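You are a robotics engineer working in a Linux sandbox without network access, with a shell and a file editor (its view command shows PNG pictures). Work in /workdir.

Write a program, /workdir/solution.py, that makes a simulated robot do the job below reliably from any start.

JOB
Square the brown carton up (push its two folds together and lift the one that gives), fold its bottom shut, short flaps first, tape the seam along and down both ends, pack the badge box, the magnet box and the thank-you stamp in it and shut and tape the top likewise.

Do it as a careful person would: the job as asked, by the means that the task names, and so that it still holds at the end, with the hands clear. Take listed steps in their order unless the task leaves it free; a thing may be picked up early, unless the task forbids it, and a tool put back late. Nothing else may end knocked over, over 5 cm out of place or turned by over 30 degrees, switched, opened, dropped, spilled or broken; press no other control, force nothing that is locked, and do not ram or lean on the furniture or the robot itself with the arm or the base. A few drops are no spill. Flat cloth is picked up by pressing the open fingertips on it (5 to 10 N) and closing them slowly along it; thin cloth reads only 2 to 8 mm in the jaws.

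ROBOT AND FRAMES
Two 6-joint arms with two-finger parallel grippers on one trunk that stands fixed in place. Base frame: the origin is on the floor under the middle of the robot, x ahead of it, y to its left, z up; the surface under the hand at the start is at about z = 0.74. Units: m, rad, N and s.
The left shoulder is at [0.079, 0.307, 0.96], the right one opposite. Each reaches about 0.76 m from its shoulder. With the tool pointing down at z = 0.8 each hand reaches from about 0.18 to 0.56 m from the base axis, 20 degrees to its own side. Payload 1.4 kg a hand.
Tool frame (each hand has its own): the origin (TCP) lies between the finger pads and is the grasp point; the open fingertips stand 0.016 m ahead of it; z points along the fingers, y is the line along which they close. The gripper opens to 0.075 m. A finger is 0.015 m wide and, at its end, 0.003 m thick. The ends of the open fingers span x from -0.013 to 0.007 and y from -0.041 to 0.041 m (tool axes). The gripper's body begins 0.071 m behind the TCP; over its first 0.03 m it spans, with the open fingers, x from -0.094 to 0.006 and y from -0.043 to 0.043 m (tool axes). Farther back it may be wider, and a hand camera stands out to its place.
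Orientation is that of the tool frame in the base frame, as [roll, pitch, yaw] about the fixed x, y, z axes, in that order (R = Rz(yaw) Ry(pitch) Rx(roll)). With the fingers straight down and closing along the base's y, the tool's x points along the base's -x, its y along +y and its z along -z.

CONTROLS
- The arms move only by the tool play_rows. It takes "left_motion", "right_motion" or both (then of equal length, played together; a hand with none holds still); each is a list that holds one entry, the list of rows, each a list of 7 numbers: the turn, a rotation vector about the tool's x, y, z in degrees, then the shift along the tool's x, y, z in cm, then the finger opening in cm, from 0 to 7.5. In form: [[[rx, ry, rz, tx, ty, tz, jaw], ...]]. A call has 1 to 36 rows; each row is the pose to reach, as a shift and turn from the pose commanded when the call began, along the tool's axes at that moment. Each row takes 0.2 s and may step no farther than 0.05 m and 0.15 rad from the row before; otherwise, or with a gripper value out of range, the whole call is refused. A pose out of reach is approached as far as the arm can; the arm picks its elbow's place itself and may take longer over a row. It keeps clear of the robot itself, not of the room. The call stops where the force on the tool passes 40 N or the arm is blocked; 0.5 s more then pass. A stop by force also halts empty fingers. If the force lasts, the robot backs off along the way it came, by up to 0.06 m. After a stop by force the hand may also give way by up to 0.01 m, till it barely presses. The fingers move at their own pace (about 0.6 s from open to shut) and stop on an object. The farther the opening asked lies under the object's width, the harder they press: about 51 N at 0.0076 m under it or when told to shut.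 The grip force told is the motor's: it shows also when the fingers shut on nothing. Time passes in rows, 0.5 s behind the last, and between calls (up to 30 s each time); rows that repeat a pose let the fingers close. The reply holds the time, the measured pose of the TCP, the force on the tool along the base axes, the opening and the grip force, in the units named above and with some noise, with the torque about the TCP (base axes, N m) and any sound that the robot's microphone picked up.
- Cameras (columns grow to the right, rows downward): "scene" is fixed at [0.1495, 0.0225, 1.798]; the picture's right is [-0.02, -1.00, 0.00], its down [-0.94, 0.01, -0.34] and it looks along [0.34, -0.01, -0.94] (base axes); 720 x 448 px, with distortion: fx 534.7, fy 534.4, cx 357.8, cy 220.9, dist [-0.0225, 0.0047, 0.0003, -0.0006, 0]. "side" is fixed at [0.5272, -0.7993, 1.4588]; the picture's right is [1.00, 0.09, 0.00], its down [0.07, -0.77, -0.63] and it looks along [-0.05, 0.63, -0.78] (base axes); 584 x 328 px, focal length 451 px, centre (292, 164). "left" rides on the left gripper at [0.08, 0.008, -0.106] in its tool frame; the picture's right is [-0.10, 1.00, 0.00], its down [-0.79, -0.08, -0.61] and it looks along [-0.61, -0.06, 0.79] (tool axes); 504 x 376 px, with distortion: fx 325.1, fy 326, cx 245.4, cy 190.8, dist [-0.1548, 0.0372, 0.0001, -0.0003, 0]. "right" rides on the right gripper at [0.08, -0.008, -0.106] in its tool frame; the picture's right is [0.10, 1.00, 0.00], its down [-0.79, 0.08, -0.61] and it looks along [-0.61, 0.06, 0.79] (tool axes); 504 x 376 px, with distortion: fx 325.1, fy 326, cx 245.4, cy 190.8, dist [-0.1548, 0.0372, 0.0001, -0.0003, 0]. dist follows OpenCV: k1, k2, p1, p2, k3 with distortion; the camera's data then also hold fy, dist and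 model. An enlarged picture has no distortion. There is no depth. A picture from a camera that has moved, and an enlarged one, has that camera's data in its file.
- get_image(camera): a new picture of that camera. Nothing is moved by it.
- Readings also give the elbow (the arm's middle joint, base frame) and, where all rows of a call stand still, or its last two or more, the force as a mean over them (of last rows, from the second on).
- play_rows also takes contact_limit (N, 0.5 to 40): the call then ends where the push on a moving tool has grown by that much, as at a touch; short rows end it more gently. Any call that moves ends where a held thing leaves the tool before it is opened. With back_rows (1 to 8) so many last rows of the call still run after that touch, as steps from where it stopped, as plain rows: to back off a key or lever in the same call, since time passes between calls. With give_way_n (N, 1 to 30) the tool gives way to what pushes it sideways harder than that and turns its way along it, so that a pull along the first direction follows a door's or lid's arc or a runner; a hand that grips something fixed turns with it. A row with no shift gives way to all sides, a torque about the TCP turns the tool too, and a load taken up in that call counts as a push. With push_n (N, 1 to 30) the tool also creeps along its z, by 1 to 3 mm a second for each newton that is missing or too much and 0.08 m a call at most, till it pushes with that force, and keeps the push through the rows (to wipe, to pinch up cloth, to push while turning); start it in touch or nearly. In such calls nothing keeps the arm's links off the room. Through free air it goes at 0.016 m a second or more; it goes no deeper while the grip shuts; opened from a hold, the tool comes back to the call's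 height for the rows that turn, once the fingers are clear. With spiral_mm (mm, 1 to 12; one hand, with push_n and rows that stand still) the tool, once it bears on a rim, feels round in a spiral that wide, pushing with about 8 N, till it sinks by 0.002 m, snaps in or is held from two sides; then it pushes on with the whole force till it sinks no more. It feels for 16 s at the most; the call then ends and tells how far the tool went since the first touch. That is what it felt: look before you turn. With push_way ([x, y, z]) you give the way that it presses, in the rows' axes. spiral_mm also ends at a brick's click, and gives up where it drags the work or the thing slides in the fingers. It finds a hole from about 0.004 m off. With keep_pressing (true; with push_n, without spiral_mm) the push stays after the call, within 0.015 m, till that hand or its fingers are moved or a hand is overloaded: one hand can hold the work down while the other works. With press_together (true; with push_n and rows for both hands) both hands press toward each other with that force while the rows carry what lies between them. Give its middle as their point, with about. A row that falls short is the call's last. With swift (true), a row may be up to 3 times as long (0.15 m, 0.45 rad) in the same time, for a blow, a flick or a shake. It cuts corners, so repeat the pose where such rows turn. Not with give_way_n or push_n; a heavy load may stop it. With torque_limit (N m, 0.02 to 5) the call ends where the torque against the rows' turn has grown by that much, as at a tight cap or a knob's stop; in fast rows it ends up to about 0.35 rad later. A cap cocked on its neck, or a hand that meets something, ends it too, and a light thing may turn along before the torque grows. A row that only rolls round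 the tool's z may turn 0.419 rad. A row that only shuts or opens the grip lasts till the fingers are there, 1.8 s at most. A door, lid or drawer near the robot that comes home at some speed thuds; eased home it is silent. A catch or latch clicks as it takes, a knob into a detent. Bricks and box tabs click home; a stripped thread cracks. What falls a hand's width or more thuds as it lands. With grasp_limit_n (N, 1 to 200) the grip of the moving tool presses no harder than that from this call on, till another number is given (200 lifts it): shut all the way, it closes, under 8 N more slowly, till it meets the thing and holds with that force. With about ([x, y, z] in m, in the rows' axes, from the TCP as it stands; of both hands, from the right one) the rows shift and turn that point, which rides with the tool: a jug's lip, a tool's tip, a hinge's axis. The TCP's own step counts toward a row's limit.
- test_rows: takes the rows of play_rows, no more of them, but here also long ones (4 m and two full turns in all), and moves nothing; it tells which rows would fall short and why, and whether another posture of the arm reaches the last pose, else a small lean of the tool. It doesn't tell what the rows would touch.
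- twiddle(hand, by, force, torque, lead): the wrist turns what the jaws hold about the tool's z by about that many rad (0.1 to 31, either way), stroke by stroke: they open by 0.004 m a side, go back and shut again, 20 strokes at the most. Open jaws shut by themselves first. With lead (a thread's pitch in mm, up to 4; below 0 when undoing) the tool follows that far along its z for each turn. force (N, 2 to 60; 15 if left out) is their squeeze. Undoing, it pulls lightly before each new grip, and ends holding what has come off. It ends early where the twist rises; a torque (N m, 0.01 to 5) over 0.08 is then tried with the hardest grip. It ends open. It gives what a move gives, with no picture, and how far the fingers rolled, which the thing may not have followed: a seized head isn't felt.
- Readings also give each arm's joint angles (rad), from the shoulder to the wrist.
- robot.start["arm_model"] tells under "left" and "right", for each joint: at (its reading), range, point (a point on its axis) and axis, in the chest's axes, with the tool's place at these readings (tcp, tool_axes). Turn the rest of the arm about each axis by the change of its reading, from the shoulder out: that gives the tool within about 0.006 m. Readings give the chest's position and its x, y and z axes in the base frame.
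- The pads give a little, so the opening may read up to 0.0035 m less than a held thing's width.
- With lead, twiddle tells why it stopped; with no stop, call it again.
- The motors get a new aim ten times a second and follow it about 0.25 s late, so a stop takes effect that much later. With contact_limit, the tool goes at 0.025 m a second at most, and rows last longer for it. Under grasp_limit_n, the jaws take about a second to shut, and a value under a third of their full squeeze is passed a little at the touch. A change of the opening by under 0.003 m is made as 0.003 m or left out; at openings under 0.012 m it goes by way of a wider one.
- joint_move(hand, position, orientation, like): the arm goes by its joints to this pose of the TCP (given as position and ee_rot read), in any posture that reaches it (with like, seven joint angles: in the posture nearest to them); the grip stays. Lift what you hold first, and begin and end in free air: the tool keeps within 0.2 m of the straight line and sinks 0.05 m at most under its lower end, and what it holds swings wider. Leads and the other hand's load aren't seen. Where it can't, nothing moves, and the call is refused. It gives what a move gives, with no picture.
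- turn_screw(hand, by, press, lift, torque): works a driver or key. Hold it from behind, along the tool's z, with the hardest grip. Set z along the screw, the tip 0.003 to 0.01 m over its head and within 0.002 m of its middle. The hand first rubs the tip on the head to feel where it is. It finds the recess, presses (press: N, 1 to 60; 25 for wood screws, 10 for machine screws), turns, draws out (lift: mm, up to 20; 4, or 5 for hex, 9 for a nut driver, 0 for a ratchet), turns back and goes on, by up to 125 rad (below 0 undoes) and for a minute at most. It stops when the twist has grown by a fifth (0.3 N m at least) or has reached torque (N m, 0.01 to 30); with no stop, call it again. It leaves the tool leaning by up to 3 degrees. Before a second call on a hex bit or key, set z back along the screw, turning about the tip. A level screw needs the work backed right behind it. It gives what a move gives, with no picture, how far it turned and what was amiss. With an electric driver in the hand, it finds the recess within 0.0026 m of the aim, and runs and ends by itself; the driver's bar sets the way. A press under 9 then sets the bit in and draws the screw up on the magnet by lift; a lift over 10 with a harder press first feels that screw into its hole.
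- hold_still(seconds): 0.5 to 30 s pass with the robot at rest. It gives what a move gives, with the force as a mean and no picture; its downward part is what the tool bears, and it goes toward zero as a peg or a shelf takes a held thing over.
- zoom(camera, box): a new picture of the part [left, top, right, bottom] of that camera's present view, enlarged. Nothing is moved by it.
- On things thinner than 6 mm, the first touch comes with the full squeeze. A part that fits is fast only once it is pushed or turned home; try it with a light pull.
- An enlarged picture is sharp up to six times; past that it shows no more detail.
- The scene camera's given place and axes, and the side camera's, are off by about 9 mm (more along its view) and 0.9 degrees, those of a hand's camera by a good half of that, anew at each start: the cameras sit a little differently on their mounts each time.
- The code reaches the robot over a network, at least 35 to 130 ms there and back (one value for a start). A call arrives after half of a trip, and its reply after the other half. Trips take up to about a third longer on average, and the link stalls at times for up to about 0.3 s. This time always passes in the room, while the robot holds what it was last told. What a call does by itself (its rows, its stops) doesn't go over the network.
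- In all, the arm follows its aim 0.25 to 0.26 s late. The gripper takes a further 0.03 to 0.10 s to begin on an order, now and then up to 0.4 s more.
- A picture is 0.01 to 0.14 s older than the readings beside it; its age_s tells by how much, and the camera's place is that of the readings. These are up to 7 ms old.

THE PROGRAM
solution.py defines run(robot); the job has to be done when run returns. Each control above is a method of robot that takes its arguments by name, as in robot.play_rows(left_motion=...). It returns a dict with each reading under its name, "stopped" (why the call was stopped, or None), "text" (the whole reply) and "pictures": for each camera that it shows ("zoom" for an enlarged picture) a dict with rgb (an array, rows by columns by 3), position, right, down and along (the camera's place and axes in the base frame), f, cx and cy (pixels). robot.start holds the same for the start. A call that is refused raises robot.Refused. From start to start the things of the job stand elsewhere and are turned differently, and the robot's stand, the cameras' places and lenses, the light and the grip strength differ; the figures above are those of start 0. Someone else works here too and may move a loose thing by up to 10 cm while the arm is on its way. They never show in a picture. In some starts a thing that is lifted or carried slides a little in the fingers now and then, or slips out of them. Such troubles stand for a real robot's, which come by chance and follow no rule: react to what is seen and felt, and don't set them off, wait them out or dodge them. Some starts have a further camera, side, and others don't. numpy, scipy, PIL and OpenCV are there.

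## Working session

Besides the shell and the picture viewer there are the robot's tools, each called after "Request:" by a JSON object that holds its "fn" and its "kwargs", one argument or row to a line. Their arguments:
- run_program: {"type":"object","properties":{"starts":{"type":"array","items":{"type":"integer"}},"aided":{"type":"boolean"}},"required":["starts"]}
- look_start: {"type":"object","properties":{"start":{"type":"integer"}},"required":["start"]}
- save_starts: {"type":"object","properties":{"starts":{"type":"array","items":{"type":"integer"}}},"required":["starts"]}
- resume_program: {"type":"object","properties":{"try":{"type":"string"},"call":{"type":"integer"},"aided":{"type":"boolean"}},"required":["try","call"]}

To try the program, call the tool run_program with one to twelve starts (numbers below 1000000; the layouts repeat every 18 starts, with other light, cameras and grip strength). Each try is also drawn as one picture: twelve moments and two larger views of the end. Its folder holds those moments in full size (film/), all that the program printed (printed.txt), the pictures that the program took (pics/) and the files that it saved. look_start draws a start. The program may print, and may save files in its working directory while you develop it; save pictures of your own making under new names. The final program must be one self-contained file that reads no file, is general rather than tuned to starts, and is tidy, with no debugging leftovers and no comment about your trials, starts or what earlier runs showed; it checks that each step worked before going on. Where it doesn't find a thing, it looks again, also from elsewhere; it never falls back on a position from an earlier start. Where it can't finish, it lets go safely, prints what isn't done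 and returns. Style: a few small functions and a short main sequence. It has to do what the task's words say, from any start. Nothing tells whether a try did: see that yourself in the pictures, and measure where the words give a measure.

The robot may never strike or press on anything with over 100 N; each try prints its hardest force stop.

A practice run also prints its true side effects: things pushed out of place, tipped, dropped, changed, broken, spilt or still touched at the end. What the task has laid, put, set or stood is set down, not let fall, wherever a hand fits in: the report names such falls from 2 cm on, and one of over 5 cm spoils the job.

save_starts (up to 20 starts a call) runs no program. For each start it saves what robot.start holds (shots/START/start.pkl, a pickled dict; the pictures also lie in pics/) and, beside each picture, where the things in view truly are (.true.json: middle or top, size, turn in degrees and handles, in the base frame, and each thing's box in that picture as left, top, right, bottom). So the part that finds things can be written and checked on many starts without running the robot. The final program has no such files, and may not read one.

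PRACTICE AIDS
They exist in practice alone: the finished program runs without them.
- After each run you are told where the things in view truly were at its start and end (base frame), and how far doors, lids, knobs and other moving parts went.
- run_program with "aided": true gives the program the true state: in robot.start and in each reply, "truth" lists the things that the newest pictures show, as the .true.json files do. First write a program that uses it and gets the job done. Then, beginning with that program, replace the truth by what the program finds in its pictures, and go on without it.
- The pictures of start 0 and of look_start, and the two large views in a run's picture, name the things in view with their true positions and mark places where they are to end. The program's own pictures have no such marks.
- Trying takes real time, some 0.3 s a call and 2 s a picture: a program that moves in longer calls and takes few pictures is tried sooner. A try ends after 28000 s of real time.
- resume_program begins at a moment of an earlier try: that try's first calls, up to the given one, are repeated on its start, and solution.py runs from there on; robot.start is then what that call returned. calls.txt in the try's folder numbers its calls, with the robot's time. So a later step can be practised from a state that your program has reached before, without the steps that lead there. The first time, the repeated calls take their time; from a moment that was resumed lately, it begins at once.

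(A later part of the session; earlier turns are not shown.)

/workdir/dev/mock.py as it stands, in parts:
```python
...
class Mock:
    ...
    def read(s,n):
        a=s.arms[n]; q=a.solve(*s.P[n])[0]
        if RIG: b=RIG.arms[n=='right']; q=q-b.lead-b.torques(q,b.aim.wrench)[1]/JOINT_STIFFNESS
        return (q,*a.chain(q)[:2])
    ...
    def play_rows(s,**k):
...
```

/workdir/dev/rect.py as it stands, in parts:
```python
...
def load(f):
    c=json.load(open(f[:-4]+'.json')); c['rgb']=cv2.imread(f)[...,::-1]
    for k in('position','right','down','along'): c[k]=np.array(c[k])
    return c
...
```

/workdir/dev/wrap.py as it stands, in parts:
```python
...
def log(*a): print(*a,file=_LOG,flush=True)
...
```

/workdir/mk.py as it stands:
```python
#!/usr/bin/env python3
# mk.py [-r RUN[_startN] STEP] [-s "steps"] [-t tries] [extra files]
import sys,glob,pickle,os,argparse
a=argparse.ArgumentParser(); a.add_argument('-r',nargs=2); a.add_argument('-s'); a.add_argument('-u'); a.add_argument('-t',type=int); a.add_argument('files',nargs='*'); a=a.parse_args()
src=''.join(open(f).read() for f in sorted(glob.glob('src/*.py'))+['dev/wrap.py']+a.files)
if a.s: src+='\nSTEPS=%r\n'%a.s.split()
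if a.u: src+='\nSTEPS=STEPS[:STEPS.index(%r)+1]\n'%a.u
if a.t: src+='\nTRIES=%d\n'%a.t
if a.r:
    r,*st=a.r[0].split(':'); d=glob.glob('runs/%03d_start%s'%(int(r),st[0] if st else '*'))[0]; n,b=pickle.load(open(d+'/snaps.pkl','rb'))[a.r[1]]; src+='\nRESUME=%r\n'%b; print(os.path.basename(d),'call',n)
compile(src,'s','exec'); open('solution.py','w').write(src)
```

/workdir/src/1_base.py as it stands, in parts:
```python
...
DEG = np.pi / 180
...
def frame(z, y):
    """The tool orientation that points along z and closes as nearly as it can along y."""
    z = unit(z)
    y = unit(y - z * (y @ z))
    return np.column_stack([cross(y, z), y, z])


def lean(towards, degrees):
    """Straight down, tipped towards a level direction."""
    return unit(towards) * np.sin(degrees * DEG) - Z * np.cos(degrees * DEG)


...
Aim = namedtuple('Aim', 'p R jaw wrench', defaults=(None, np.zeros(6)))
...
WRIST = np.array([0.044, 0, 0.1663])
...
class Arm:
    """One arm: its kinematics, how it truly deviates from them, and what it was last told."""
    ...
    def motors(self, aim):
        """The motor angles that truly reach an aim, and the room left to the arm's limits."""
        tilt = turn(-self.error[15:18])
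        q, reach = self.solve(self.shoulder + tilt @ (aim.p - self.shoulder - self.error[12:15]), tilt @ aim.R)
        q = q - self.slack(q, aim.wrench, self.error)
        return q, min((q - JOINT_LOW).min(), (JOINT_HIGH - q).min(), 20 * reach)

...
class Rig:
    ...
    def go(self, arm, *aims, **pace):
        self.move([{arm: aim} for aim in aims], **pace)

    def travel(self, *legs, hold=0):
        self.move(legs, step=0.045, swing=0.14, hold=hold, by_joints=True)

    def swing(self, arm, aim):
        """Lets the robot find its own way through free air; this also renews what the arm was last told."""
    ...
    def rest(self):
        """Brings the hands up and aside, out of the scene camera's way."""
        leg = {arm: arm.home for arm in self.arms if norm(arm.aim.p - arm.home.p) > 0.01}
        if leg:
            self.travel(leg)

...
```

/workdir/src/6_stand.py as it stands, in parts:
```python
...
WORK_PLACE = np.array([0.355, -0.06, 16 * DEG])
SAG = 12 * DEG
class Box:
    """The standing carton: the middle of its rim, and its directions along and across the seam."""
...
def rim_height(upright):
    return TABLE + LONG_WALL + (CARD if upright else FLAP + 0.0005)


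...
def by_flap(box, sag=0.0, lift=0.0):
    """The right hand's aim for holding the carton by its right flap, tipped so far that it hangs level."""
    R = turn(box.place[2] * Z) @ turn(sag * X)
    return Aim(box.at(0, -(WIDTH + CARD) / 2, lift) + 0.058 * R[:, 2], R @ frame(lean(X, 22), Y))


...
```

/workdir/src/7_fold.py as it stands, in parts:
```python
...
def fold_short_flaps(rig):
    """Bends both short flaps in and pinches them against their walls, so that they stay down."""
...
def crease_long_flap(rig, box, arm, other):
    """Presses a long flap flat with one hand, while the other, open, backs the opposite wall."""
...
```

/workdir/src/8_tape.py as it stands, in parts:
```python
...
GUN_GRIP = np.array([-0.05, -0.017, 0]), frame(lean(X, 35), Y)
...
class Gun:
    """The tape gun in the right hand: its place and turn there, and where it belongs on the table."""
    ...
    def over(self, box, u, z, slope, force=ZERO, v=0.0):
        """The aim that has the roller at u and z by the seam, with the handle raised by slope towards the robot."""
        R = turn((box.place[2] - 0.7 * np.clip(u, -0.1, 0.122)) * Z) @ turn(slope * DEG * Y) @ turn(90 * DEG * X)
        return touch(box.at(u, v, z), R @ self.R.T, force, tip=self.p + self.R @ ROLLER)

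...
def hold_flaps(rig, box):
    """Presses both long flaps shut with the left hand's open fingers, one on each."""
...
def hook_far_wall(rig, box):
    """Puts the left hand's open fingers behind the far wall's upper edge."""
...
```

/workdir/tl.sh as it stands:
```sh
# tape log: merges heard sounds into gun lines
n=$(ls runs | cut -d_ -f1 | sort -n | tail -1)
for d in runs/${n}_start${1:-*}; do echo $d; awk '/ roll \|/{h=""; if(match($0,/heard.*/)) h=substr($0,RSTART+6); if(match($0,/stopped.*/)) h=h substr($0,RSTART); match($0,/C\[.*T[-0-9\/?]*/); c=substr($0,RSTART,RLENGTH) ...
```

Request:
{"fn": "resume_program", "kwargs": {
  "try": "066_start5",
  "call": 234,
  "aided": true
}}

```text
start 5: the program ran to its end; ended at 539 s after 102 calls; force stops 0; side effects: none; picture: runs/071_start5/film.png
truly, at the start (base frame, m): badge box middle [0.568, 0.063, 0.755], turned -179.0 degrees; brown carton inside top [0.39, -0.209, 0.818], turned -117.0 degrees; magnet box middle [0.428, 0.013, 0.757], turned 23.0 degrees; thank-you stamp middle [0.595, -0.097, 0.752], turned -149.0 degrees; brown carton back wall middle [0.362, -0.363, 0.751], turned to 178.0 degrees (shut 90.0, open 0.0); brown carton back bottom flap middle [0.283, -0.323, 0.751], turned to 0.0 degrees (shut 90.0, open 0.0); brown carton right wall middle [0.346, -0.395, 0.744], turned to 2.0 degrees (shut 90.0, open 0.0); brown carton right bottom flap middle [0.27, -0.356, 0.744], turned to -0.0 degrees (shut 90.0, open 0.0); brown carton back top flap middle [0.441, -0.403, 0.751], turned to 0.0 degrees (shut 90.0, open 0.0); brown carton right top flap middle [0.421, -0.433, 0.744], turned to -0.0 degrees (shut 90.0, open 0.0); brown carton front bottom flap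 middle [0.35, -0.189, 0.742], turned to 0.0 degrees (shut 90.0, open 0.0); brown carton left wall middle [0.446, -0.198, 0.748], turned to 2.0 degrees (shut 90.0, open 0.0); brown carton left bottom flap middle [0.37, -0.16, 0.748], turned to 0.0 degrees (shut 90.0, open 0.0); brown carton front top flap middle [0.509, -0.27, 0.742], turned to 0.0 degrees (shut 90.0, open 0.0); brown carton left top flap middle [0.521, -0.237, 0.748], turned to 0.0 degrees (shut 90.0, open 0.0); teal tape gun middle [0.556, -0.662, 0.769], turned 19.0 degrees
truly, at the end (base frame, m): brown carton middle [0.344, 0.008, 0.866], turned -162.0 degrees; badge box middle [0.388, 0.323, 0.755], turned 180.0 degrees; brown carton inside top [0.367, -0.065, 0.911], turned -162.0 degrees; magnet box middle [0.283, 0.323, 0.757], turned 12.0 degrees; thank-you stamp middle [0.487, 0.32, 0.752], turned -179.0 degrees; brown carton back bottom flap middle [0.373, -0.104, 0.917], turned to 90.4 degrees (shut 90.0, open 0.0); brown carton back wall middle [0.384, -0.14, 0.866], turned to 92.6 degrees (shut 90.0, open 0.0); brown carton right bottom flap middle [0.294, -0.09, 0.909], turned to 95.7 degrees (shut 90.0, open 0.0); brown carton right wall middle [0.257, -0.1, 0.866], turned to 87.4 degrees (shut 90.0, open 0.0); brown carton back top flap middle [0.384, -0.14, 0.778], turned to 0.5 degrees (shut 90.0, open 0.0); brown carton front bottom flap middle [0.355, -0.028, 0.917], turned to 90.4 degrees (shut 90.0, open 0.0); brown carton right top flap middle [0.257, -0.1, 0.782], turned to 0.0 degrees (shut 90.0, open 0.0); brown carton left bottom flap middle [0.434, -0.042, 0.909], turned to 96.6 degrees (shut 90.0, open 0.0); brown carton left wall middle [0.471, -0.032, 0.866], turned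 to 87.4 degrees (shut 90.0, open 0.0)
truly, parts that move: brown carton back wall turns from 90 (shut) to 0 (open) degrees: 178 at the start, 92.6 to 178 on the way, 92.6 at the end; brown carton back bottom flap turns from 90 (shut) to 0 (open) degrees: 0 at the start, 0 to 90.5 on the way, 90.4 at the end; brown carton right wall turns from 90 (shut) to 0 (open) degrees: 2 at the start, 2 to 87.4 on the way, 87.4 at the end; brown carton right bottom flap turns from 90 (shut) to 0 (open) degrees: -0 at the start, -0 to 95.7 on the way, 95.7 at the end; brown carton back top flap turns from 90 (shut) to 0 (open) degrees: 0 at the start, -0.1 to 1.2 on the way, 0.5 at the end; brown carton right top flap turns from 90 (shut) to 0 (open) degrees: -0 at the start, -0 to -0 on the way, 0 at the end; brown carton front bottom flap turns from 90 (shut) to 0 (open) degrees: 0 at the start, 0 to 90.5 on the way, 90.4 at the end; brown carton left wall turns from 90 (shut) to 0 (open) degrees: 2 at the start, 2 to 87.4 on the way, 87.4 at the end
tape: right hand out of reach, approached as far as the arm can
```

```bash
cd /workdir && ./tl.sh | tail -n +10
```

```text
#245 402s hold_flaps |l[307 -78 963] e[-3 1 -4]1d F[2 -4 2] g75 C[358 -63 866] el-90 az16 W87 B97/96/46/47 T0/0/1/1
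#246 406s hold_flaps |l[307 -77 926] e[-3 2 3]1d F[0 -1 14] g75 C[358 -61 866] el-90 az16 W87 B97/96/90/90 T0/0/3/0
#247 408s hold_flaps |l[305 -77 921] e[-5 2 -2]1d F[-1 -1 20] g75 C[358 -61 866] el-90 az16 W87 B97/96/90/90 T0/0/3/0
  box [357 -63] [16 88 3 95 95 90 90] 0.64 1.0 true C[358 -61 866] el-90 az16 W87 B97/96/90/90 T0/0/3/0
#249 413s lay_tape |l[305 -77 920] e[-4 3 -2]1d F[0 0 20] g75 |r[392 -134 1166] e[0 1 1]1d F[-4 1 -7] g22 C[358 -61 866] el-90 az16 W87 B97/96/90/90 T0/0/3/0
  held [ 9.9  1.8 -3.7  0.5  1.6  0.5] 0.62 0.93
#251 417s far_wall |l[305 -76 920] e[-4 3 -2]1d F[0 -1 20] g75 |r[492 -10 1060] e[-2 1 6]1d F[-5 -1 -6] g22 C[358 -61 866] el-90 az16 W87 B97/96/90/90 T0/0/3/0
#252 418s far_wall |l[305 -76 920] e[-4 3 -2]1d F[0 0 20] g75 |r[493 -10 1056] e[-1 1 3]1d F[-7 0 -7] g22 C[358 -61 866] el-90 az16 W87 B97/96/90/90 T0/0/3/0
#253 419s far_wall |l[305 -76 920] e[-4 3 -2]1d F[0 0 20] g75 |r[495 -10 1049] e[1 1 -4]1d F[-3 0 -5] g22 C[358 -61 866] el-90 az16 W87 B97/96/90/90 T0/0/3/0
#254   gun 133 -58 0 [0.2 0.1] true [130 1 -61] read [134 -1 -61] al 81 C[358 -61 866] az16 T0/0/3/0 
#255   gun 125 -58 2 [0.4 0.1] true [125 2 -63] read [131 -1 -63] al 80 C[358 -61 866] az16 T0/0/3/0 
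#256   gun 125 -58 4.5 [0.6 0.1] true [126 1 -63] read [127 0 -63] al 80 C[358 -61 866] az16 T0/0/3/0 
#257   gun 125 -45 4.5 [1.4 0. ] true [124 1 -48] read [126 2 -47] al 80 C[358 -61 866] az16 T0/0/3/0 rip
#258   gun 125 -33 4.5 [ 1.4 -0.1] true [126 0 -34] read [127 2 -34] al 76 C[358 -61 866] az16 T0/0/3/0 rip
#259   gun 125 -21 4.5 [ 1.2 -0.2] true [126 0 -18] read [127 2 -17] al 72 C[358 -61 866] az16 T0/0/3/0 rip
#260   gun 125 -10 4.5 [ 1.1 -0.3] true [126 1 -9] read [128 2 -7] al 67 C[358 -61 866] az16 T0/0/3/0 
#261   gun 125 -2 1.5 [ 0.9 -0.5] true [124 1 0] read [123 4 1] al 63 C[358 -61 866] az16 T0/0/3/0 
#262   gun 125 18 0 [ 0.5 -0.4] true [136 -2 27] read [133 -1 26] al 56 C[358 -61 866] az16 T0/0/3/0 
#263   gun 106 17 0 [ 0.4 -0.4] true [105 -1 13] read [104 -1 15] al 55 C[358 -61 866] az16 T0/0/3/0 
#264   gun 103 12 3.5 [ 0.5 -0.3] true [105 -1 13] read [105 -3 15] al 54 C[358 -61 866] az16 T0/0/3/0 rip
#265   gun 100 12 7 [ 0.7 -0.2] true [103 -1 13] read [104 -2 16] al 53 C[358 -61 866] az16 T0/0/3/0 
#266   gun 87 12 7 [ 0.8 -0.1] true [90 1 13] read [89 -1 15] al 53 C[358 -61 866] az16 T0/0/3/0 rip
#267   gun 73 12 7 [ 0.9 -0.2] true [74 4 13] read [75 1 15] al 53 C[358 -61 866] az16 T0/0/3/0 rip
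#268   gun 60 12 7 [ 1.3 -0.1] true [70 -1 13] read [67 -2 15] al 52 C[358 -61 866] az16 T0/0/3/0 
#269   gun 60 12 7 [1.6 0.1] true [69 -2 13] read [67 -2 15] al 53 C[358 -61 866] az16 T0/0/3/0 
#270   gun 60 12 7 [1.9 0.2] true [69 -1 13] read [66 -3 15] al 52 C[358 -61 866] az16 T0/0/3/0 
#271 445s lay_tape |l[300 -69 928] e[-10 7 -19]4d F[-2 0 -4] g75 |r[329 -55 1103] e[3 0 2]1d F[4 0 5] g22 C[358 -61 866] el-90 az16 W87 B97/96/90/90 T0/0/3/0
#272 448s lay_tape |l[352 161 1007] e[4 -2 -3]1d F[-2 1 -2] g75 |r[314 -51 1109] e[-12 4 7]5d F[1 1 3] g22 C[358 -62 866] el-90 az16 W87 B97/96/90/90 T0/0/1/0 heard:rip
  box [357 -64] [16 88 1 95 95 90 90] 0.86 0.99 true C[358 -62 866] el-90 az16 W87 B97/96/90/90 T0/0/1/0
#274   gun 47 12 7 [ 0.9 -0.8] true [21 38 15] read [26 19 13] al 55 C[358 -62 866] az16 T0/0/1/0 
#275   gun 47 12 7 [-0.1 -1.5] true [21 35 15] read [27 15 12] al 55 C[358 -62 866] az16 T0/0/1/0 
#276   gun 47 12 7 [-0.4 -1.7] true [36 22 14] read [40 3 13] al 53 C[358 -62 866] az16 T0/0/1/0 
#277   gun 34 12 7 [-0.4 -1.5] true [34 16 14] read [35 -2 13] al 50 C[358 -62 866] az16 T0/0/1/0 
#278   gun 20 12 7 [-0.1 -1.2] true [22 12 13] read [25 -6 13] al 49 C[358 -62 866] az16 T0/0/1/0 rip
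#279   gun 7 12 7 [ 0.2 -0.8] true [11 9 13] read [14 -9 14] al 47 C[358 -62 866] az16 T0/0/1/0 
#280   gun 7 12 7 [ 0.6 -0.4] true [12 9 13] read [13 -9 13] al 47 C[358 -62 866] az16 T0/0/1/0 
#281   gun 7 12 7 [ 0.8 -0. ] true [11 11 15] read [11 -7 13] al 47 C[358 -62 866] az16 T0/0/1/0 
#282   gun -6 12 7 [ 0.7 -0. ] true [-10 17 14] read [-8 0 13] al 47 C[358 -62 866] az16 T0/0/1/0 
#283   gun -20 12 7 [ 0.6 -0.1] true [-22 18 15] read [-21 1 13] al 46 C[358 -62 866] az16 T0/0/1/0 
#284   gun -33 12 7 [ 0.6 -0.1] true [-38 19 14] read [-35 0 13] al 47 C[358 -62 866] az16 T0/0/1/0 
#285   gun -47 12 7 [ 0.5 -0.1] true [-50 17 14] read [-48 0 13] al 47 C[358 -62 866] az16 T0/0/1/0 
#286   gun -60 12 7 [ 0.4 -0.1] true [-63 18 15] read [-61 0 13] al 47 C[358 -62 866] az16 T0/0/1/0 
#287   gun -73 12 7 [ 0.4 -0. ] true [-76 18 15] read [-74 -1 13] al 46 C[358 -62 866] az16 T0/0/1/0 
#288   gun -87 12 7 [0.4 0. ] true [-89 17 13] read [-86 -1 13] al 47 C[358 -62 866] az16 T0/0/1/0 
#289   gun -100 12 7 [0.4 0.1] true [-102 17 13] read [-100 -1 12] al 47 C[358 -62 866] az16 T0/0/1/0 snap
  box [357 -64] [16 88 1 95 95 90 90] 0.7 0.97 true C[358 -62 866] el-90 az16 W87 B97/96/90/90 T0/0/1/0
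#291 474s hook_far_wall |l[498 -32 956] e[-2 0 -2]0d F[-3 3 -2] g75 |r[154 -115 1093] e[-2 1 -1]1d F[1 1 3] g22 C[358 -62 866] el-90 az16 W87 B97/96/90/90 T0/0/1/0
#292 476s hook_far_wall |l[483 -34 893] e[0 2 -8]1d F[4 -2 0] g75 |r[154 -115 1093] e[-2 1 0]1d F[1 0 3] g22 C[357 -62 866] el-90 az16 W87 B97/96/90/90 T0/0/1/0
#293   gun -107 12 2 [-0.2 -0.2] true [-121 23 7] read [-120 4 5] al 48 C[357 -62 866] az16 T0/0/1/0 
#294   gun -133 12 0 [1.  0.2] true [-109 10 24] read [-109 -8 22] al 39 C[357 -62 866] az16 T0/0/1/0 
#295   gun -133 12 0 [2.  0.6] true [-114 10 20] read [-113 -8 20] al 40 C[357 -62 866] az16 T0/0/1/0 
#296   gun -133 12 0 [2.5 1. ] true [-115 9 20] read [-115 -7 18] al 41 C[357 -62 866] az16 T0/0/1/0 
#297   gun -134 -13 0 [1.  0.9] true [-112 26 11] read [-112 2 6] al 35 C[359 -64 866] az17 T0/0/1/0 
#298   gun -134 -13 0 [1.9 0.8] true [-113 25 10] read [-112 1 6] al 36 C[359 -64 866] az17 T0/0/1/0 
#299   gun -134 -13 0 [2.5 0.8] true [-114 24 10] read [-112 1 6] al 35 C[359 -64 866] az17 T0/0/1/0 
#300   gun -133 12 0 [2.5 1.9] true [-97 1 28] read [-80 -22 26] al 34 C[360 -64 866] az17 T0/0/1/1 
#301   gun -133 12 0 [2.5 2.5] true [-98 0 24] read [-81 -25 23] al 35 C[360 -64 866] az17 T0/0/1/1 
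#302   gun -133 12 0 [2.5 2.5] true [-99 0 23] read [-81 -26 22] al 36 C[360 -64 866] az17 T0/0/1/1 
#303   gun -134 -13 0 [1.3 2.5] true [-87 -6 16] read [-72 -30 13] al 27 C[360 -64 866] az17 T0/0/1/1 
#304   gun -134 -13 0 [2.5 2.5] true [-85 -9 16] read [-70 -31 14] al 27 C[360 -64 866] az17 T0/0/1/1 
#305   gun -134 -13 0 [2.5 2.5] true [-83 -10 15] read [-69 -32 14] al 27 C[360 -64 866] az17 T0/0/1/1 rip
#306   gun -133 12 0 [2.5 2.5] true [-65 -36 37] read [-36 -58 38] al 25 C[360 -64 866] az17 T0/0/1/1 
#307   gun -133 12 0 [2.5 2.5] true [-71 -41 26] read [-42 -64 27] al 28 C[360 -65 866] az17 T0/0/1/1 
#308   gun -133 12 0 [2.5 2.5] true [-71 -40 25] read [-42 -64 27] al 28 C[360 -65 866] az17 T0/0/1/1 
#309   gun -134 -13 0 [1.6 2.5] true [-60 -48 19] read [-34 -71 18] al 19 C[360 -65 866] az17 T0/0/1/1 
#310   gun -134 -13 0 [2.5 2.5] true [-60 -51 18] read [-33 -72 19] al 19 C[360 -65 866] az17 T0/0/1/1 
#311   gun -134 -13 0 [2.5 2.5] true [-58 -52 18] read [-32 -73 18] al 19 C[360 -65 866] az17 T0/0/1/1 
#312   gun -133 12 0 [2.5 2.5] true [-51 -90 26] read [-11 -112 28] al 18 C[360 -65 866] az17 T0/0/1/1 snap
#313   gun -133 12 0 [2.5 2.5] true [-55 -95 20] read [-14 -116 24] al 20 C[360 -65 866] az17 T0/0/1/0 
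#314   gun -133 12 0 [2.5 2.5] true [-55 -95 20] read [-14 -116 24] al 20 C[360 -65 866] az17 T0/0/1/0 
#316 511s withdraw |l[483 -35 894] e[0 1 -1]0d F[0 -1 -1] g75 |r[163 -181 1021] e[0 0 0]0d F[-1 0 1] g22 C[360 -65 866] el-90 az17 W87 B97/96/90/90 T0/0/1/0
#317 512s withdraw |l[477 -31 913] e[3 -1 -23]1d F[0 0 -1] g75 |r[163 -182 1021] e[0 0 -1]0d F[0 1 1] g22 C[359 -65 866] el-90 az17 W87 B97/96/90/90 T0/0/1/0
#318 513s withdraw |l[484 -35 1010] e[5 -4 12]4d F[-3 2 -1] g75 |r[163 -181 1020] e[0 0 -1]1d F[0 0 0] g22 C[359 -65 866] el-90 az17 W87 B97/96/90/90 T0/0/1/0
#319 514s withdraw |l[478 -31 1006] e[0 0 8]1d F[-2 3 -1] g75 |r[163 -181 1021] e[0 0 1]0d F[0 0 -4] g22 C[359 -65 866] el-90 az17 W87 B97/96/90/90 T0/0/1/0
#320 515s withdraw |l[479 -31 1008] e[1 0 9]2d F[-1 1 -1] g75 |r[170 -184 1034] e[6 -3 -7]3d F[0 2 -5] g22 C[359 -65 866] el-90 az17 W87 B97/96/90/90 T0/0/1/0
  TROUBLE tape right hand out of reach, approached as far as the arm can
#327 530s back_off |l[479 -31 1008] e[1 0 9]2d F[-2 1 0] g75 |r[487 -680 828] e[-18 19 -11]1d F[0 0 -2] g75 C[359 -65 866] el-90 az17 W87 B97/96/90/90 T0/0/1/0
#328 531s withdraw |l[479 -31 1006] e[0 0 -1]0d F[0 -1 -1] g75 |r[487 -680 828] e[-18 19 -11]1d F[-1 0 -2] g75 C[359 -65 866] el-90 az17 W87 B97/96/90/90 T0/0/1/0
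#329 532s withdraw |l[468 -23 1023] e[-2 2 -26]0d F[1 -2 1] g75 |r[487 -680 829] e[-18 19 -11]1d F[0 1 -2] g75 C[359 -65 866] el-90 az17 W87 B97/96/90/90 T0/0/1/0
#330 533s withdraw |l[466 -22 1029] e[-2 1 -14]1d F[0 -1 -1] g75 |r[487 -680 830] e[-18 19 -10]1d F[0 0 0] g75 C[359 -65 866] el-90 az17 W87 B97/96/90/90 T0/0/1/0
#331 534s withdraw |l[466 -22 1030] e[-2 1 -13]1d F[1 0 0] g75 |r[484 -677 823] e[-2 3 -7]1d F[0 0 0] g75 C[359 -65 866] el-90 az17 W87 B97/96/90/90 T0/0/1/0
#332 534s withdraw |l[466 -22 1030] e[-2 1 -13]1d F[1 0 0] g75 |r[470 -675 834] e[0 7 -29]2d F[1 -1 -1] g75 C[359 -65 866] el-90 az17 W87 B97/96/90/90 T0/0/1/0
#333 536s withdraw |l[466 -22 1030] e[-2 1 -13]1d F[2 0 1] g75 |r[459 -663 971] e[-12 14 -14]8d F[-1 1 3] g75 C[359 -65 866] el-90 az17 W87 B97/96/90/90 T0/0/1/0
#334 537s back_off |r[453 -655 973] e[-18 21 -12]6d F[0 0 0] g75 C[359 -65 866] el-90 az17 W87 B97/96/90/90 T0/0/1/0
#335 539s back_off C[359 -65 866] el-90 az17 W87 B97/96/90/90 T0/0/1/0
== FAILED tape
```

```bash
cd /workdir && grep -E "^#(289|29[3-7]|300|306|312|315) " runs/071_start5/log.txt | cut -c1-330; ls runs/071_start5/film; ./m.py -h 2>&1 | head -20
```

```text
#289 471s roll |l[349 163 1006] e[2 0 -3]0d F[-1 1 -1] g75 |r[155 -115 1093] e[-1 1 -1]1d F[2 1 4] g22 C[358 -62 866] el-90 az16 W87 B97/96/90/90 T0/0/1/0 heard:snap
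#293 477s roll |l[483 -35 893] e[1 2 -8]1d F[4 -3 1] g75 |r[140 -117 1090] e[-6 2 -2]3d F[0 1 -3] g22 C[357 -62 866] el-90 az16 W87 B97/96/90/90 T0/0/1/0
#294 479s roll |l[483 -35 893] e[0 2 -8]1d F[4 -3 1] g75 |r[126 -127 1086] e[9 1 -1]6d F[0 0 -2] g22 C[357 -62 866] el-90 az16 W87 B97/96/90/90 T0/0/1/0
#295 480s roll |l[483 -35 893] e[0 2 -8]1d F[4 -2 1] g75 |r[125 -127 1086] e[8 1 -2]5d F[0 -1 -3] g22 C[357 -62 866] el-90 az16 W87 B97/96/90/90 T0/0/1/0
#296 482s roll |l[483 -35 893] e[0 2 -8]1d F[4 -2 0] g75 |r[125 -127 1086] e[9 1 -2]4d F[0 -1 -4] g22 C[357 -62 866] el-90 az16 W87 B97/96/90/90 T0/0/1/0
#297 484s roll |l[483 -35 893] e[0 2 -8]1d F[5 -2 0] g75 |r[116 -127 1065] e[6 3 6]6d F[-1 -1 0] g22 C[359 -64 866] el-90 az17 W87 B97/96/90/90 T0/0/1/0
#300 488s roll |l[484 -35 894] e[1 1 -7]1d F[4 -2 0] g75 |r[134 -134 1079] e[28 -3 -9]11d F[0 0 -6] g22 C[360 -64 866] el-90 az17 W87 B97/96/90/90 T0/0/1/1
#306 497s roll |l[483 -35 894] e[1 1 -7]1d F[3 -2 1] g75 |r[151 -150 1061] e[55 -15 -26]23d F[0 1 -5] g22 C[360 -64 866] el-90 az17 W87 B97/96/90/90 T0/0/1/1
#312 506s roll |l[483 -35 895] e[0 1 -6]1d F[3 -2 0] g75 |r[164 -179 1027] e[79 -39 -59]35d F[1 1 -6] g22 C[360 -65 866] el-90 az17 W87 B97/96/90/90 T0/0/1/1 heard:snap
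#315 510s roll |l[483 -35 895] e[0 1 -6]1d F[3 -2 0] g75 |r[163 -182 1021] e[84 -40 -36]33d F[-1 1 1] g22 C[360 -65 866] el-90 az17 W87 B97/96/90/90 T0/0/1/0 right hand out of reach, approached as far as the arm can:row 2 (row 2: the arm would meet the robot's body; short by 0.011 m and 0.017 rad)
00_377s.png
01_382s.png
02_382s.png
03_406s.png
04_429s.png
05_452s.png
06_452s.png
07_477s.png
08_503s.png
09_530s.png
10_530s.png
11_539s.png
usage: m.py [-h] [-r R] [-c C] [-w W] [-s S] [-e E] [-k K] [-o O] [-d D]
            [-i I] [-t T]

options:
  -h, --help  show this help message and exit
  -r R
  -c C
  -w W
  -s S
  -e E
  -k K
  -o O
  -d D
  -i I
  -t T
```

View /workdir/runs/071_start5/film.png

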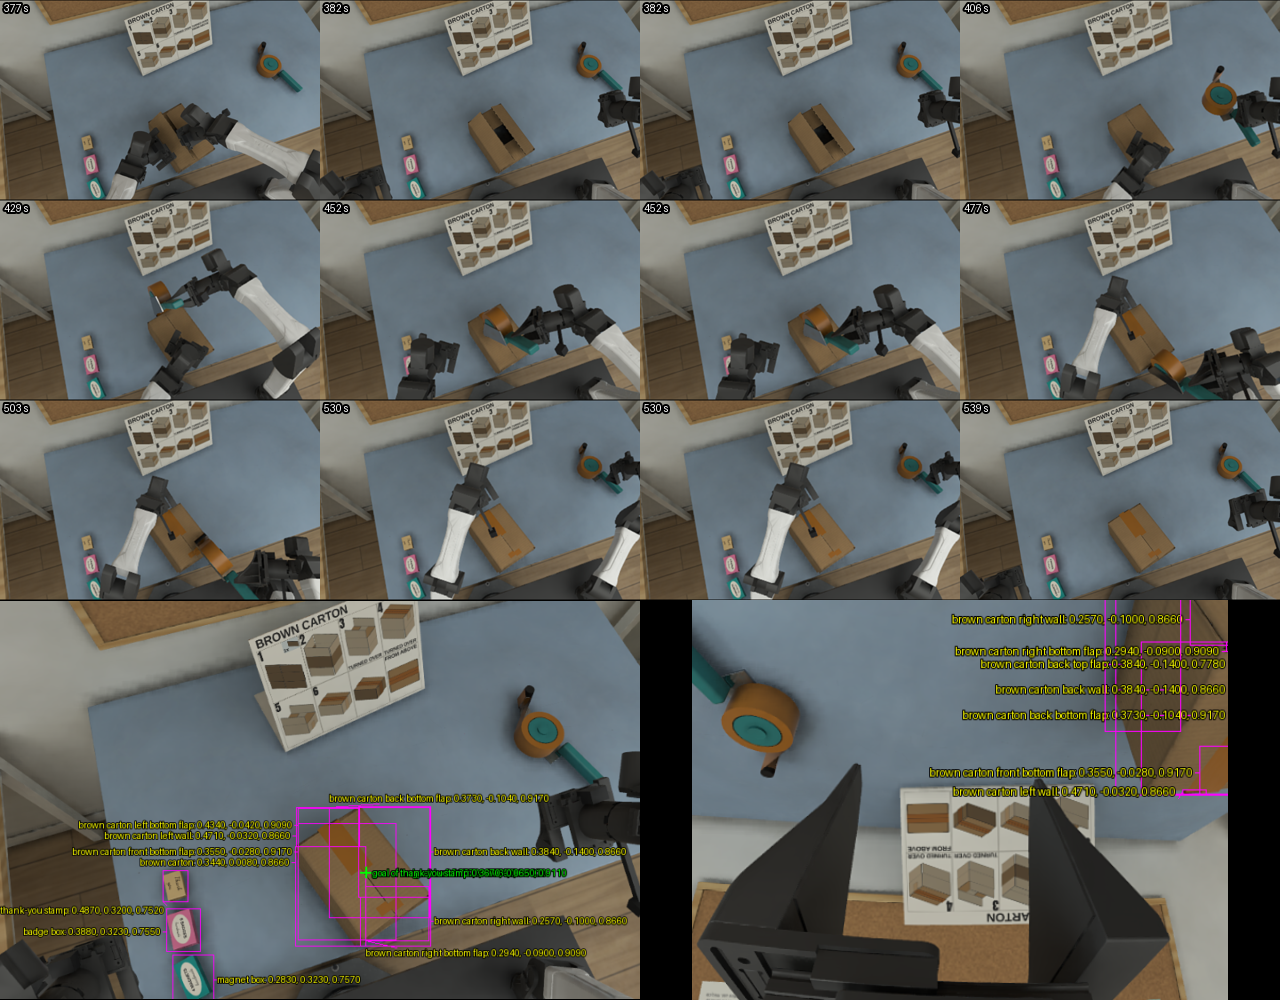

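```bash
cd /workdir && cat dev/off2.py | head -60; cat > /tmp/a.py <<'EOF'
exec(open('dev/off2.py').read())
import pickle
d,state,name=pickle.loads(pickle.load(open('runs/066_start5/snaps.pkl','rb'))['tape'][1])
arm=Arm('right',-1); arm.error=state['arms'][1]['error']
g=Gun.__new__(Gun); g.arm=arm; g.p,g.R=-GUN_GRIP[0]@GUN_GRIP[1],GUN_GRIP[1].T
arm.weight,arm.weight_at=5.0,g.p+g.R@(0.008*X)
for up in (0,1):
  box=Box(WORK_PLACE,rim_height(up))
  for u,z,s in ((0.125,-0.058,80),(0.125,0,63),(0.1,0.012,54),(0.06,0.012,53),(0.06,0.012,62),(0,0.012,47),(-0.1,0.012,47),(-0.133,0.012,44),(-0.145,0.012,44),(-0.134,-0.013,42),(-0.125,-0.058,42),(-0.125,-0.058,64)):
    a=g.over(box,u,z,s); q,room=arm.motors(a); print(up,u,z,s,np.round(q,2),round(room,2),np.round(1000*(a.p-a.R@WRIST)))
EOF
python3 /tmp/a.py
```

```text
import glob,os,json,pickle,sys,time
if os.path.exists('/workdir/v/m.png'): os.remove('/workdir/v/m.png')
for f in sorted(glob.glob('/workdir/src/[0-8]_*.py')): exec(compile(open(f).read(),f,'exec'))
np.set_printoptions(precision=3,suppress=True,linewidth=200)
def loadpic(f):
    c=json.load(open(f[:-4]+'.json')); c['rgb']=np.ascontiguousarray(cv2.imread(f)[...,::-1]); return c
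def mkview(f,table=None):
    c=loadpic(f); v=View(c,table); v.rgb=cv2.undistort(c['rgb'],v.K,np.array(c['dist'],float)) if c.get('dist') else c['rgb']; return v
def draw(v,B,pose=None,scale=1,full=False,col=(255,0,0),im=None):
    im=cv2.resize(v.rgb,None,fx=scale,fy=scale) if im is None else im
    if B is None: return im
    if full:
        for b in v.project(B,pose):
            for i,j in EDGES: cv2.line(im,*[tuple(np.clip(np.round((b[k]+0.5)*scale-0.5),-9999,9999).astype(int).tolist()) for k in(i,j)],col,1)
    else:
        for q in outline(v,B,pose,0.005)[1]: cv2.circle(im,tuple(np.round((q+0.5)*scale-0.5).astype(int).tolist()),1,col,-1)
    return im
def sheet(ims,cols,w,out='/workdir/v/m.png',ar=0.72):
    h=int(w*ar); S=np.zeros((h*((len(ims)+cols-1)//cols),w*cols,3),np.uint8)
    for i,im in enumerate(ims):
        k=min(w/im.shape[1],h/im.shape[0]); im=cv2.resize(im,None,fx=k,fy=k,interpolation=cv2.INTER_AREA)[:h,:w]; S[i//cols*h:i//cols*h+im.shape[0],i%cols*w:i%cols*w+im.shape[1]]=im
    cv2.imwrite(out,S[...,::-1])
def true_flat(T):
    P=[];Q=[]
    for k,q in(('c',(-0.075,0)),('c back wall',(0.075,0)),('c left wall',(-0.11,0)),('c back top flap',(0.075,0.0888)),('c back bottom flap',(0.075,-0.0888)),('c front top flap',(-0.075,0.0888)),('c front bottom flap',(-0.075,-0.0888)),('c left top flap',(-0.11,0.085)),('c left bottom flap',(-0.11,-0.085))):
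        if k in T: P.append(T[k]['centre'][:2]); Q.append((q[1],-q[0]))
    P=np.array(P);Q=np.array(Q); zp=(P-P.mean(0))@[1,1j]; zq=(Q-Q.mean(0))@[1,1j]; yaw=np.angle((zp*zq.conj()).sum())
    return np.array((*(P.mean(0)-turn(yaw*Z)[:2,:2]@Q.mean(0)),yaw))
LAY=pickle.load(open('/workdir/dev/lay.pkl','rb'))
def rundir(r):
    r,*st=str(r).split(':'); return glob.glob('/workdir/runs/%03d_start%s'%(int(r),st[0] if st else '*'))[0]
def views(r,who=None,cam=None):
    d=rundir(r); P=pickle.load(open(d+'/pics.pkl','rb'))
    fs=sorted([f for f in glob.glob(d+'/pics/*.png') if not os.path.basename(f).startswith('000')],key=lambda f:int(os.path.basename(f).split('_')[0]))[-len(P):]
    out=[]
    for f,e in zip(fs,P):
        if (who is None or e['who'] in who.split()) and (cam is None or any(f.endswith(c+'.png') for c in cam.split())): out.append((f,e))
    return out
def getview(fe):
    f,e=fe; v=mkview(f,e['table']); v.p,v.R=e['p'],e['R']; v.e=e; v.name=f"#{e['n']} {os.path.basename(f)[:-4]}"; return v
def masks(v,colour='brown'): return (np.dstack([v.mask(colour),v.mask('table')*0.4,v.mask('table')])*255).astype(np.uint8)
def label(im,t): im=im.copy(); cv2.putText(im,t,(4,im.shape[1]//22),0,im.shape[1]/700,(255,255,0),max(1,im.shape[1]//400)); return im
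0 0.125 -0.058 80 [0.25 0.67 1.07 1.13 0.59 1.69] 0.37 [ 496. -183. 1111.]
0 0.125 0 63 [0.26 0.27 1.52 0.78 0.61 1.7 ] 0.36 [ 424. -197. 1155.]
0 0.1 0.012 54 [0.26 0.01 1.85 0.57 0.61 1.67] 0.39 [ 367. -212. 1151.]
0 0.06 0.012 53 [ 0.24 -0.13  1.99  0.6   0.59  1.61] 0.45 [ 330. -227. 1149.]
0 0.06 0.012 62 [0.24 0.04 1.73 0.85 0.58 1.61] 0.45 [ 365. -218. 1166.]
0 0 0.012 47 [ 0.21 -0.43  2.26  0.62  0.54  1.51] 0.5 [ 258. -253. 1135.]
0 -0.1 0.012 47 [ 0.09 -0.72  2.34  1.13  0.44  1.17] 0.4 [ 176. -286. 1135.]
0 -0.133 0.012 44 [-0.02 -0.86  2.39  1.38  0.39  0.94] 0.15 [ 134. -299. 1127.]
0 -0.145 0.012 44 [-0.07 -0.87  2.38  1.51  0.38  0.81] 0.02 [ 122. -303. 1127.]
0 -0.134 -0.013 42 [-0.06 -0.91  2.52  1.35  0.37  0.85] 0.19 [ 127. -302. 1097.]
0 -0.125 -0.058 42 [-0.02 -0.93  2.71  1.1   0.38  0.94] 0.34 [ 135. -299. 1052.]
0 -0.125 -0.058 64 [ 0.16 -0.49  2.37  1.06  0.52  1.28] 0.48 [ 214. -271. 1099.]
1 0.125 -0.058 80 [0.25 0.69 1.32 0.86 0.59 1.69] 0.37 [ 496. -183. 1039.]
1 0.125 0 63 [0.26 0.3  1.76 0.5  0.61 1.7 ] 0.36 [ 424. -197. 1083.]
1 0.1 0.012 54 [0.26 0.07 2.08 0.28 0.61 1.67] 0.39 [ 367. -212. 1079.]
1 0.06 0.012 53 [ 0.25 -0.07  2.23  0.3   0.59  1.61] 0.44 [ 330. -227. 1077.]
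1 0.06 0.012 62 [0.24 0.07 1.99 0.56 0.58 1.61] 0.45 [ 365. -218. 1094.]
1 0 0.012 47 [ 0.21 -0.38  2.52  0.3   0.54  1.51] 0.5 [ 258. -253. 1063.]
1 -0.1 0.012 47 [ 0.09 -0.74  2.63  0.86  0.44  1.17] 0.4 [ 176. -286. 1063.]
1 -0.133 0.012 44 [-0.02 -0.92  2.69  1.14  0.39  0.94] 0.36 [ 134. -299. 1055.]
1 -0.145 0.012 44 [-0.07 -0.94  2.68  1.28  0.38  0.81] 0.26 [ 122. -303. 1055.]
1 -0.134 -0.013 42 [-0.06 -0.94  2.81  1.09  0.37  0.85] 0.24 [ 127. -302. 1025.]
1 -0.125 -0.058 42 [-0.02 -0.85  2.98  0.74  0.38  0.94] 0.07 [ 135. -299.  980.]
1 -0.125 -0.058 64 [ 0.16 -0.4   2.63  0.72  0.52  1.28] 0.43 [ 214. -271. 1027.]
```

```bash
cd /workdir && cat > dev/fake.py <<'EOF'
exec(open('dev/off2.py').read())
def note(*a,**k): pass
class Fake(Rig):
    def __init__(s,up=False):
        s.left,s.right=s.arms=Arm('left',1),Arm('right',-1); s.rec=[]; s.upright=up; s.flaps=[0]*4; s.places={}; s.heard=[]
        for a in s.arms: s.put(a,a.home); a.gap=0.022
    def put(s,a,aim): a.aim=aim; a.read=a.motors(aim)[0]
    def move(s,legs,**k):
        for leg in legs:
            for a,aim in leg.items(): s.put(a,aim); s.rec.append((s.tag,a,aim,a.motors(aim)))
    tag=''
    def grip(s,*a,**k): pass
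    def settle(s,*a,**k): pass
    def overview(s,*a): return None
def fake_gun(rig,off=0.0):
    g=Gun.__new__(Gun); g.rig,g.arm=rig,rig.right; g.p,g.R=-(GUN_GRIP[0]-[off,0,0])@GUN_GRIP[1],GUN_GRIP[1].T
    g.arm.weight,g.arm.weight_at=5.0,g.p+g.R@(0.008*X); return g
EOF
cat > /tmp/a.py <<'EOF'
exec(open('dev/fake.py').read())
def score(place,up):
    rig=Fake(up); box=Box(np.array(place),rim_height(up)); out={}
    globals()['bring_to_work_place']=lambda rig,slack=1:box
    rig.tag='short'; fold_short_flaps(rig)
    for arm,other in (rig.arms,rig.arms[::-1]):
        rig.tag='long'
        try: crease_long_flap(rig,box,arm,other)
        except Trouble: pass
    rig.tag='flap'; rig.go(rig.right,by_flap(box),by_flap(box,SAG,0.05))
    rig.tag='hold'; hold_flaps(rig,box); rig.tag='hook'; hook_far_wall(rig,box)
    for off in (0.012,-0.005):
        g=fake_gun(rig,off)
        rig.tag='far'; rig.go(rig.right,g.over(box,0.15,0.05,68),g.over(box,0.15,-0.058,80),g.over(box,0.125,-0.058,80,-5*box.u),g.over(box,0.06,0.012,60,-7*Z))
        rig.tag='near'; rig.go(rig.right,g.over(box,-0.1,0.012,55,-7*Z),g.over(box,-0.145,0.012,52),g.over(box,-0.14,-0.013,48),g.over(box,-0.125,-0.058,48,6*box.u))
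    for t,a,aim,(q,room) in rig.rec: out[t]=min(out.get(t,9),room)
    return out
for up in (0,1):
  for x in (0.355,0.375):
    for y in (-0.06,-0.04,-0.02):
      for yaw in (10,16,22):
        o=score([x,y,yaw*DEG],up); print(up,x,y,yaw,' '.join(f'{k}{v:5.2f}' for k,v in o.items()),'| %.2f'%min(o.values()))
EOF
python3 /tmp/a.py
```

```text
0 0.355 -0.06 10 short-0.22 long 0.24 flap 0.49 hold 0.25 hook 0.30 far 0.23 near 0.24 | -0.22
0 0.355 -0.06 16 short 0.13 long 0.09 flap 0.47 hold 0.15 hook 0.21 far 0.28 near 0.09 | 0.09
0 0.355 -0.06 22 short 0.14 long-0.05 flap 0.44 hold 0.03 hook 0.33 far-0.03 near-0.31 | -0.31
0 0.355 -0.04 10 short-0.07 long 0.31 flap 0.50 hold 0.30 hook 0.32 far 0.16 near 0.05 | -0.07
0 0.355 -0.04 16 short 0.28 long 0.16 flap 0.48 hold 0.22 hook 0.33 far 0.29 near 0.34 | 0.16
0 0.355 -0.04 22 short 0.24 long 0.00 flap 0.45 hold 0.12 hook 0.29 far-0.04 near-0.04 | -0.04
0 0.355 -0.02 10 short 0.07 long 0.38 flap 0.50 hold 0.35 hook 0.18 far 0.10 near-0.05 | -0.05
0 0.355 -0.02 16 short 0.41 long 0.22 flap 0.48 hold 0.27 hook 0.34 far 0.23 near 0.31 | 0.22
0 0.355 -0.02 22 short 0.32 long 0.06 flap 0.45 hold 0.18 hook 0.36 far-0.06 near 0.26 | -0.06
0 0.375 -0.06 10 short-0.54 long 0.21 flap 0.48 hold 0.25 hook 0.19 far 0.25 near 0.31 | -0.54
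0 0.375 -0.06 16 short-0.18 long 0.05 flap 0.45 hold 0.14 hook 0.21 far 0.09 near 0.13 | -0.18
0 0.375 -0.06 22 short 0.12 long-0.10 flap 0.42 hold 0.01 hook 0.17 far-0.34 near-0.24 | -0.34
0 0.375 -0.04 10 short-0.39 long 0.27 flap 0.48 hold 0.31 hook 0.22 far 0.18 near 0.16 | -0.39
0 0.375 -0.04 16 short-0.04 long 0.11 flap 0.46 hold 0.22 hook 0.19 far 0.07 near 0.38 | -0.04
0 0.375 -0.04 22 short 0.21 long-0.05 flap 0.42 hold 0.11 hook 0.24 far-0.37 near-0.00 | -0.37
0 0.375 -0.02 10 short-0.26 long 0.34 flap 0.48 hold 0.35 hook 0.26 far 0.12 near 0.04 | -0.26
0 0.375 -0.02 16 short 0.09 long 0.17 flap 0.46 hold 0.27 hook 0.22 far 0.03 near 0.34 | 0.03
0 0.375 -0.02 22 short 0.29 long-0.00 flap 0.42 hold 0.18 hook 0.21 far-0.42 near 0.26 | -0.42
1 0.355 -0.06 10 short 0.38 long 0.28 flap 0.78 hold 0.56 hook 0.34 far 0.23 near-0.00 | -0.00
1 0.355 -0.06 16 short 0.61 long 0.14 flap 0.76 hold 0.47 hook 0.52 far 0.36 near 0.13 | 0.13
1 0.355 -0.06 22 short 0.43 long 0.02 flap 0.73 hold 0.37 hook 0.56 far 0.38 near-0.03 | -0.03
1 0.355 -0.04 10 short 0.55 long 0.37 flap 0.78 hold 0.60 hook 0.57 far 0.16 near-0.03 | -0.03
1 0.355 -0.04 16 short 0.70 long 0.22 flap 0.76 hold 0.52 hook 0.60 far 0.29 near 0.07 | 0.07
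1 0.355 -0.04 22 short 0.53 long 0.09 flap 0.73 hold 0.43 hook 0.62 far 0.43 near 0.23 | 0.09
1 0.355 -0.02 10 short 0.60 long 0.46 flap 0.78 hold 0.60 hook 0.64 far 0.10 near-0.05 | -0.05
1 0.355 -0.02 16 short 0.72 long 0.31 flap 0.76 hold 0.56 hook 0.66 far 0.23 near 0.03 | 0.03
1 0.355 -0.02 22 short 0.61 long 0.16 flap 0.74 hold 0.48 hook 0.67 far 0.36 near 0.17 | 0.16
1 0.375 -0.06 10 short 0.05 long 0.27 flap 0.77 hold 0.56 hook 0.21 far 0.25 near 0.03 | 0.03
1 0.375 -0.06 16 short 0.42 long 0.14 flap 0.74 hold 0.47 hook 0.22 far 0.38 near 0.18 | 0.14
1 0.375 -0.06 22 short 0.41 long 0.01 flap 0.71 hold 0.37 hook 0.40 far 0.22 near 0.05 | 0.01
1 0.375 -0.04 10 short 0.20 long 0.36 flap 0.77 hold 0.61 hook 0.27 far 0.18 near 0.00 | 0.00
1 0.375 -0.04 16 short 0.57 long 0.21 flap 0.75 hold 0.52 hook 0.45 far 0.31 near 0.12 | 0.12
1 0.375 -0.04 22 short 0.50 long 0.08 flap 0.71 hold 0.44 hook 0.56 far 0.18 near 0.28 | 0.08
1 0.375 -0.02 10 short 0.35 long 0.45 flap 0.77 hold 0.65 hook 0.49 far 0.12 near-0.00 | -0.00
1 0.375 -0.02 16 short 0.64 long 0.29 flap 0.75 hold 0.57 hook 0.59 far 0.25 near 0.08 | 0.08
1 0.375 -0.02 22 short 0.57 long 0.15 flap 0.71 hold 0.49 hook 0.61 far 0.13 near 0.24 | 0.13
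```

```bash
cd /workdir && grep -n "WORK_PLACE" src/*.py | cut -c1-170; cat > /tmp/p.py <<'EOF'
def reach(rig):
    rig.rest(); r=rig.robot.r; a=rig.left
    rig.travel({a:Aim(np.array([0.3,0.3,1.05]),frame(lean(X,80),Y))},hold=3)
    def play(rows):
        q=r.play_rows(left_motion=[rows]); log(np.round(q['left_position'],3),[f'{k}:{v}' for k,v in q.items() if 'reach' in k],q['stopped'])
    play([[0,0,0,0,0,0,7.5]]*2)
    play([[0,0,0,0,0,4*i,7.5] for i in range(1,16)])
    play([[0,0,0,0,0,0,7.5]]*3)
    play([[0,0,0,0,0,-4*i,7.5] for i in range(1,6)]+[[0,0,0,0,0,-20,7.5]]*3)
    rig.swing(a,a.home)
EOF
./mk.py -r 66 tape -s "reach" -t 1 /tmp/p.py
```

```text
src/6_stand.py:5:WORK_PLACE = np.array([0.355, -0.06, 16 * DEG])
src/6_stand.py:64:    box = Box(WORK_PLACE, rim_height(rig.upright))
src/6_stand.py:69:    rig.places['carton'] = WORK_PLACE
src/6_stand.py:78:    end = by_flap(Box(WORK_PLACE, TABLE), SAG).p
src/6_stand.py:81:        yaw, pitch = place[2] + (WORK_PLACE[2] - 90 * DEG - place[2]) * share ** 1.5, (28 + 62 * share) * DEG
src/6_stand.py:101:        if (np.abs(box.place - WORK_PLACE) < slack * np.array([0.012, 0.012, 3.5 * DEG])).all():
066_start5 call 234
```

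Request:
{"fn": "resume_program", "kwargs": {
  "try": "066_start5",
  "call": 234,
  "aided": true
}}

```text
start 5: the program ran to its end; ended at 396 s after 7 calls; force stops 0; side effects: none; picture: runs/072_start5/film.png
truly, at the start (base frame, m): badge box middle [0.568, 0.063, 0.755], turned -179.0 degrees; brown carton inside top [0.39, -0.209, 0.818], turned -117.0 degrees; magnet box middle [0.428, 0.013, 0.757], turned 23.0 degrees; thank-you stamp middle [0.595, -0.097, 0.752], turned -149.0 degrees; brown carton back wall middle [0.362, -0.363, 0.751], turned to 178.0 degrees (shut 90.0, open 0.0); brown carton back bottom flap middle [0.283, -0.323, 0.751], turned to 0.0 degrees (shut 90.0, open 0.0); brown carton right wall middle [0.346, -0.395, 0.744], turned to 2.0 degrees (shut 90.0, open 0.0); brown carton right bottom flap middle [0.27, -0.356, 0.744], turned to -0.0 degrees (shut 90.0, open 0.0); brown carton back top flap middle [0.441, -0.403, 0.751], turned to 0.0 degrees (shut 90.0, open 0.0); brown carton right top flap middle [0.421, -0.433, 0.744], turned to -0.0 degrees (shut 90.0, open 0.0); brown carton front bottom flap middle [0.35, -0.189, 0.742], turned to 0.0 degrees (shut 90.0, open 0.0); brown carton left wall middle [0.446, -0.198, 0.748], turned to 2.0 degrees (shut 90.0, open 0.0); brown carton left bottom flap middle [0.37, -0.16, 0.748], turned to 0.0 degrees (shut 90.0, open 0.0); brown carton front top flap middle [0.509, -0.27, 0.742], turned to 0.0 degrees (shut 90.0, open 0.0); brown carton left top flap middle [0.521, -0.237, 0.748], turned to 0.0 degrees (shut 90.0, open 0.0); teal tape gun middle [0.556, -0.662, 0.769], turned 19.0 degrees
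truly, at the end (base frame, m): brown carton middle [0.345, 0.01, 0.866], turned -164.0 degrees; badge box middle [0.388, 0.323, 0.755], turned 180.0 degrees; brown carton inside top [0.366, -0.063, 0.911], turned -164.0 degrees; magnet box middle [0.283, 0.323, 0.757], turned 12.0 degrees; thank-you stamp middle [0.487, 0.32, 0.752], turned -179.0 degrees; brown carton back bottom flap middle [0.373, -0.113, 0.944], turned to 45.6 degrees (shut 90.0, open 0.0); brown carton back wall middle [0.381, -0.139, 0.866], turned to 92.6 degrees (shut 90.0, open 0.0); brown carton right bottom flap middle [0.292, -0.086, 0.909], turned to 95.7 degrees (shut 90.0, open 0.0); brown carton right wall middle [0.255, -0.095, 0.866], turned to 87.4 degrees (shut 90.0, open 0.0); brown carton back top flap middle [0.381, -0.138, 0.778], turned to 1.2 degrees (shut 90.0, open 0.0); brown carton front bottom flap middle [0.352, -0.016, 0.944], turned to 45.6 degrees (shut 90.0, open 0.0); brown carton left bottom flap middle [0.433, -0.042, 0.909], turned to 96.6 degrees (shut 90.0, open 0.0); brown carton right top flap middle [0.255, -0.095, 0.782], turned to 0.0 degrees (shut 90.0, open 0.0); brown carton left wall middle [0.47, -0.033, 0.866], turned to 87.4 degrees (shut 90.0, open 0.0)
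truly, parts that move: brown carton back wall turns from 90 (shut) to 0 (open) degrees: 178 at the start, 92.6 to 178 on the way, 92.6 at the end; brown carton back bottom flap turns from 90 (shut) to 0 (open) degrees: 0 at the start, 0 to 45.6 on the way, 45.6 at the end; brown carton right wall turns from 90 (shut) to 0 (open) degrees: 2 at the start, 2 to 87.4 on the way, 87.4 at the end; brown carton right bottom flap turns from 90 (shut) to 0 (open) degrees: -0 at the start, -0 to 95.7 on the way, 95.7 at the end; brown carton back top flap turns from 90 (shut) to 0 (open) degrees: 0 at the start, 0 to 1.2 on the way, 1.2 at the end; brown carton right top flap turns from 90 (shut) to 0 (open) degrees: -0 at the start, -0 to -0 on the way, 0 at the end; brown carton front bottom flap turns from 90 (shut) to 0 (open) degrees: 0 at the start, 0 to 45.6 on the way, 45.6 at the end; brown carton left wall turns from 90 (shut) to 0 (open) degrees: 2 at the start, 2 to 87.4 on the way, 87.4 at the end
```

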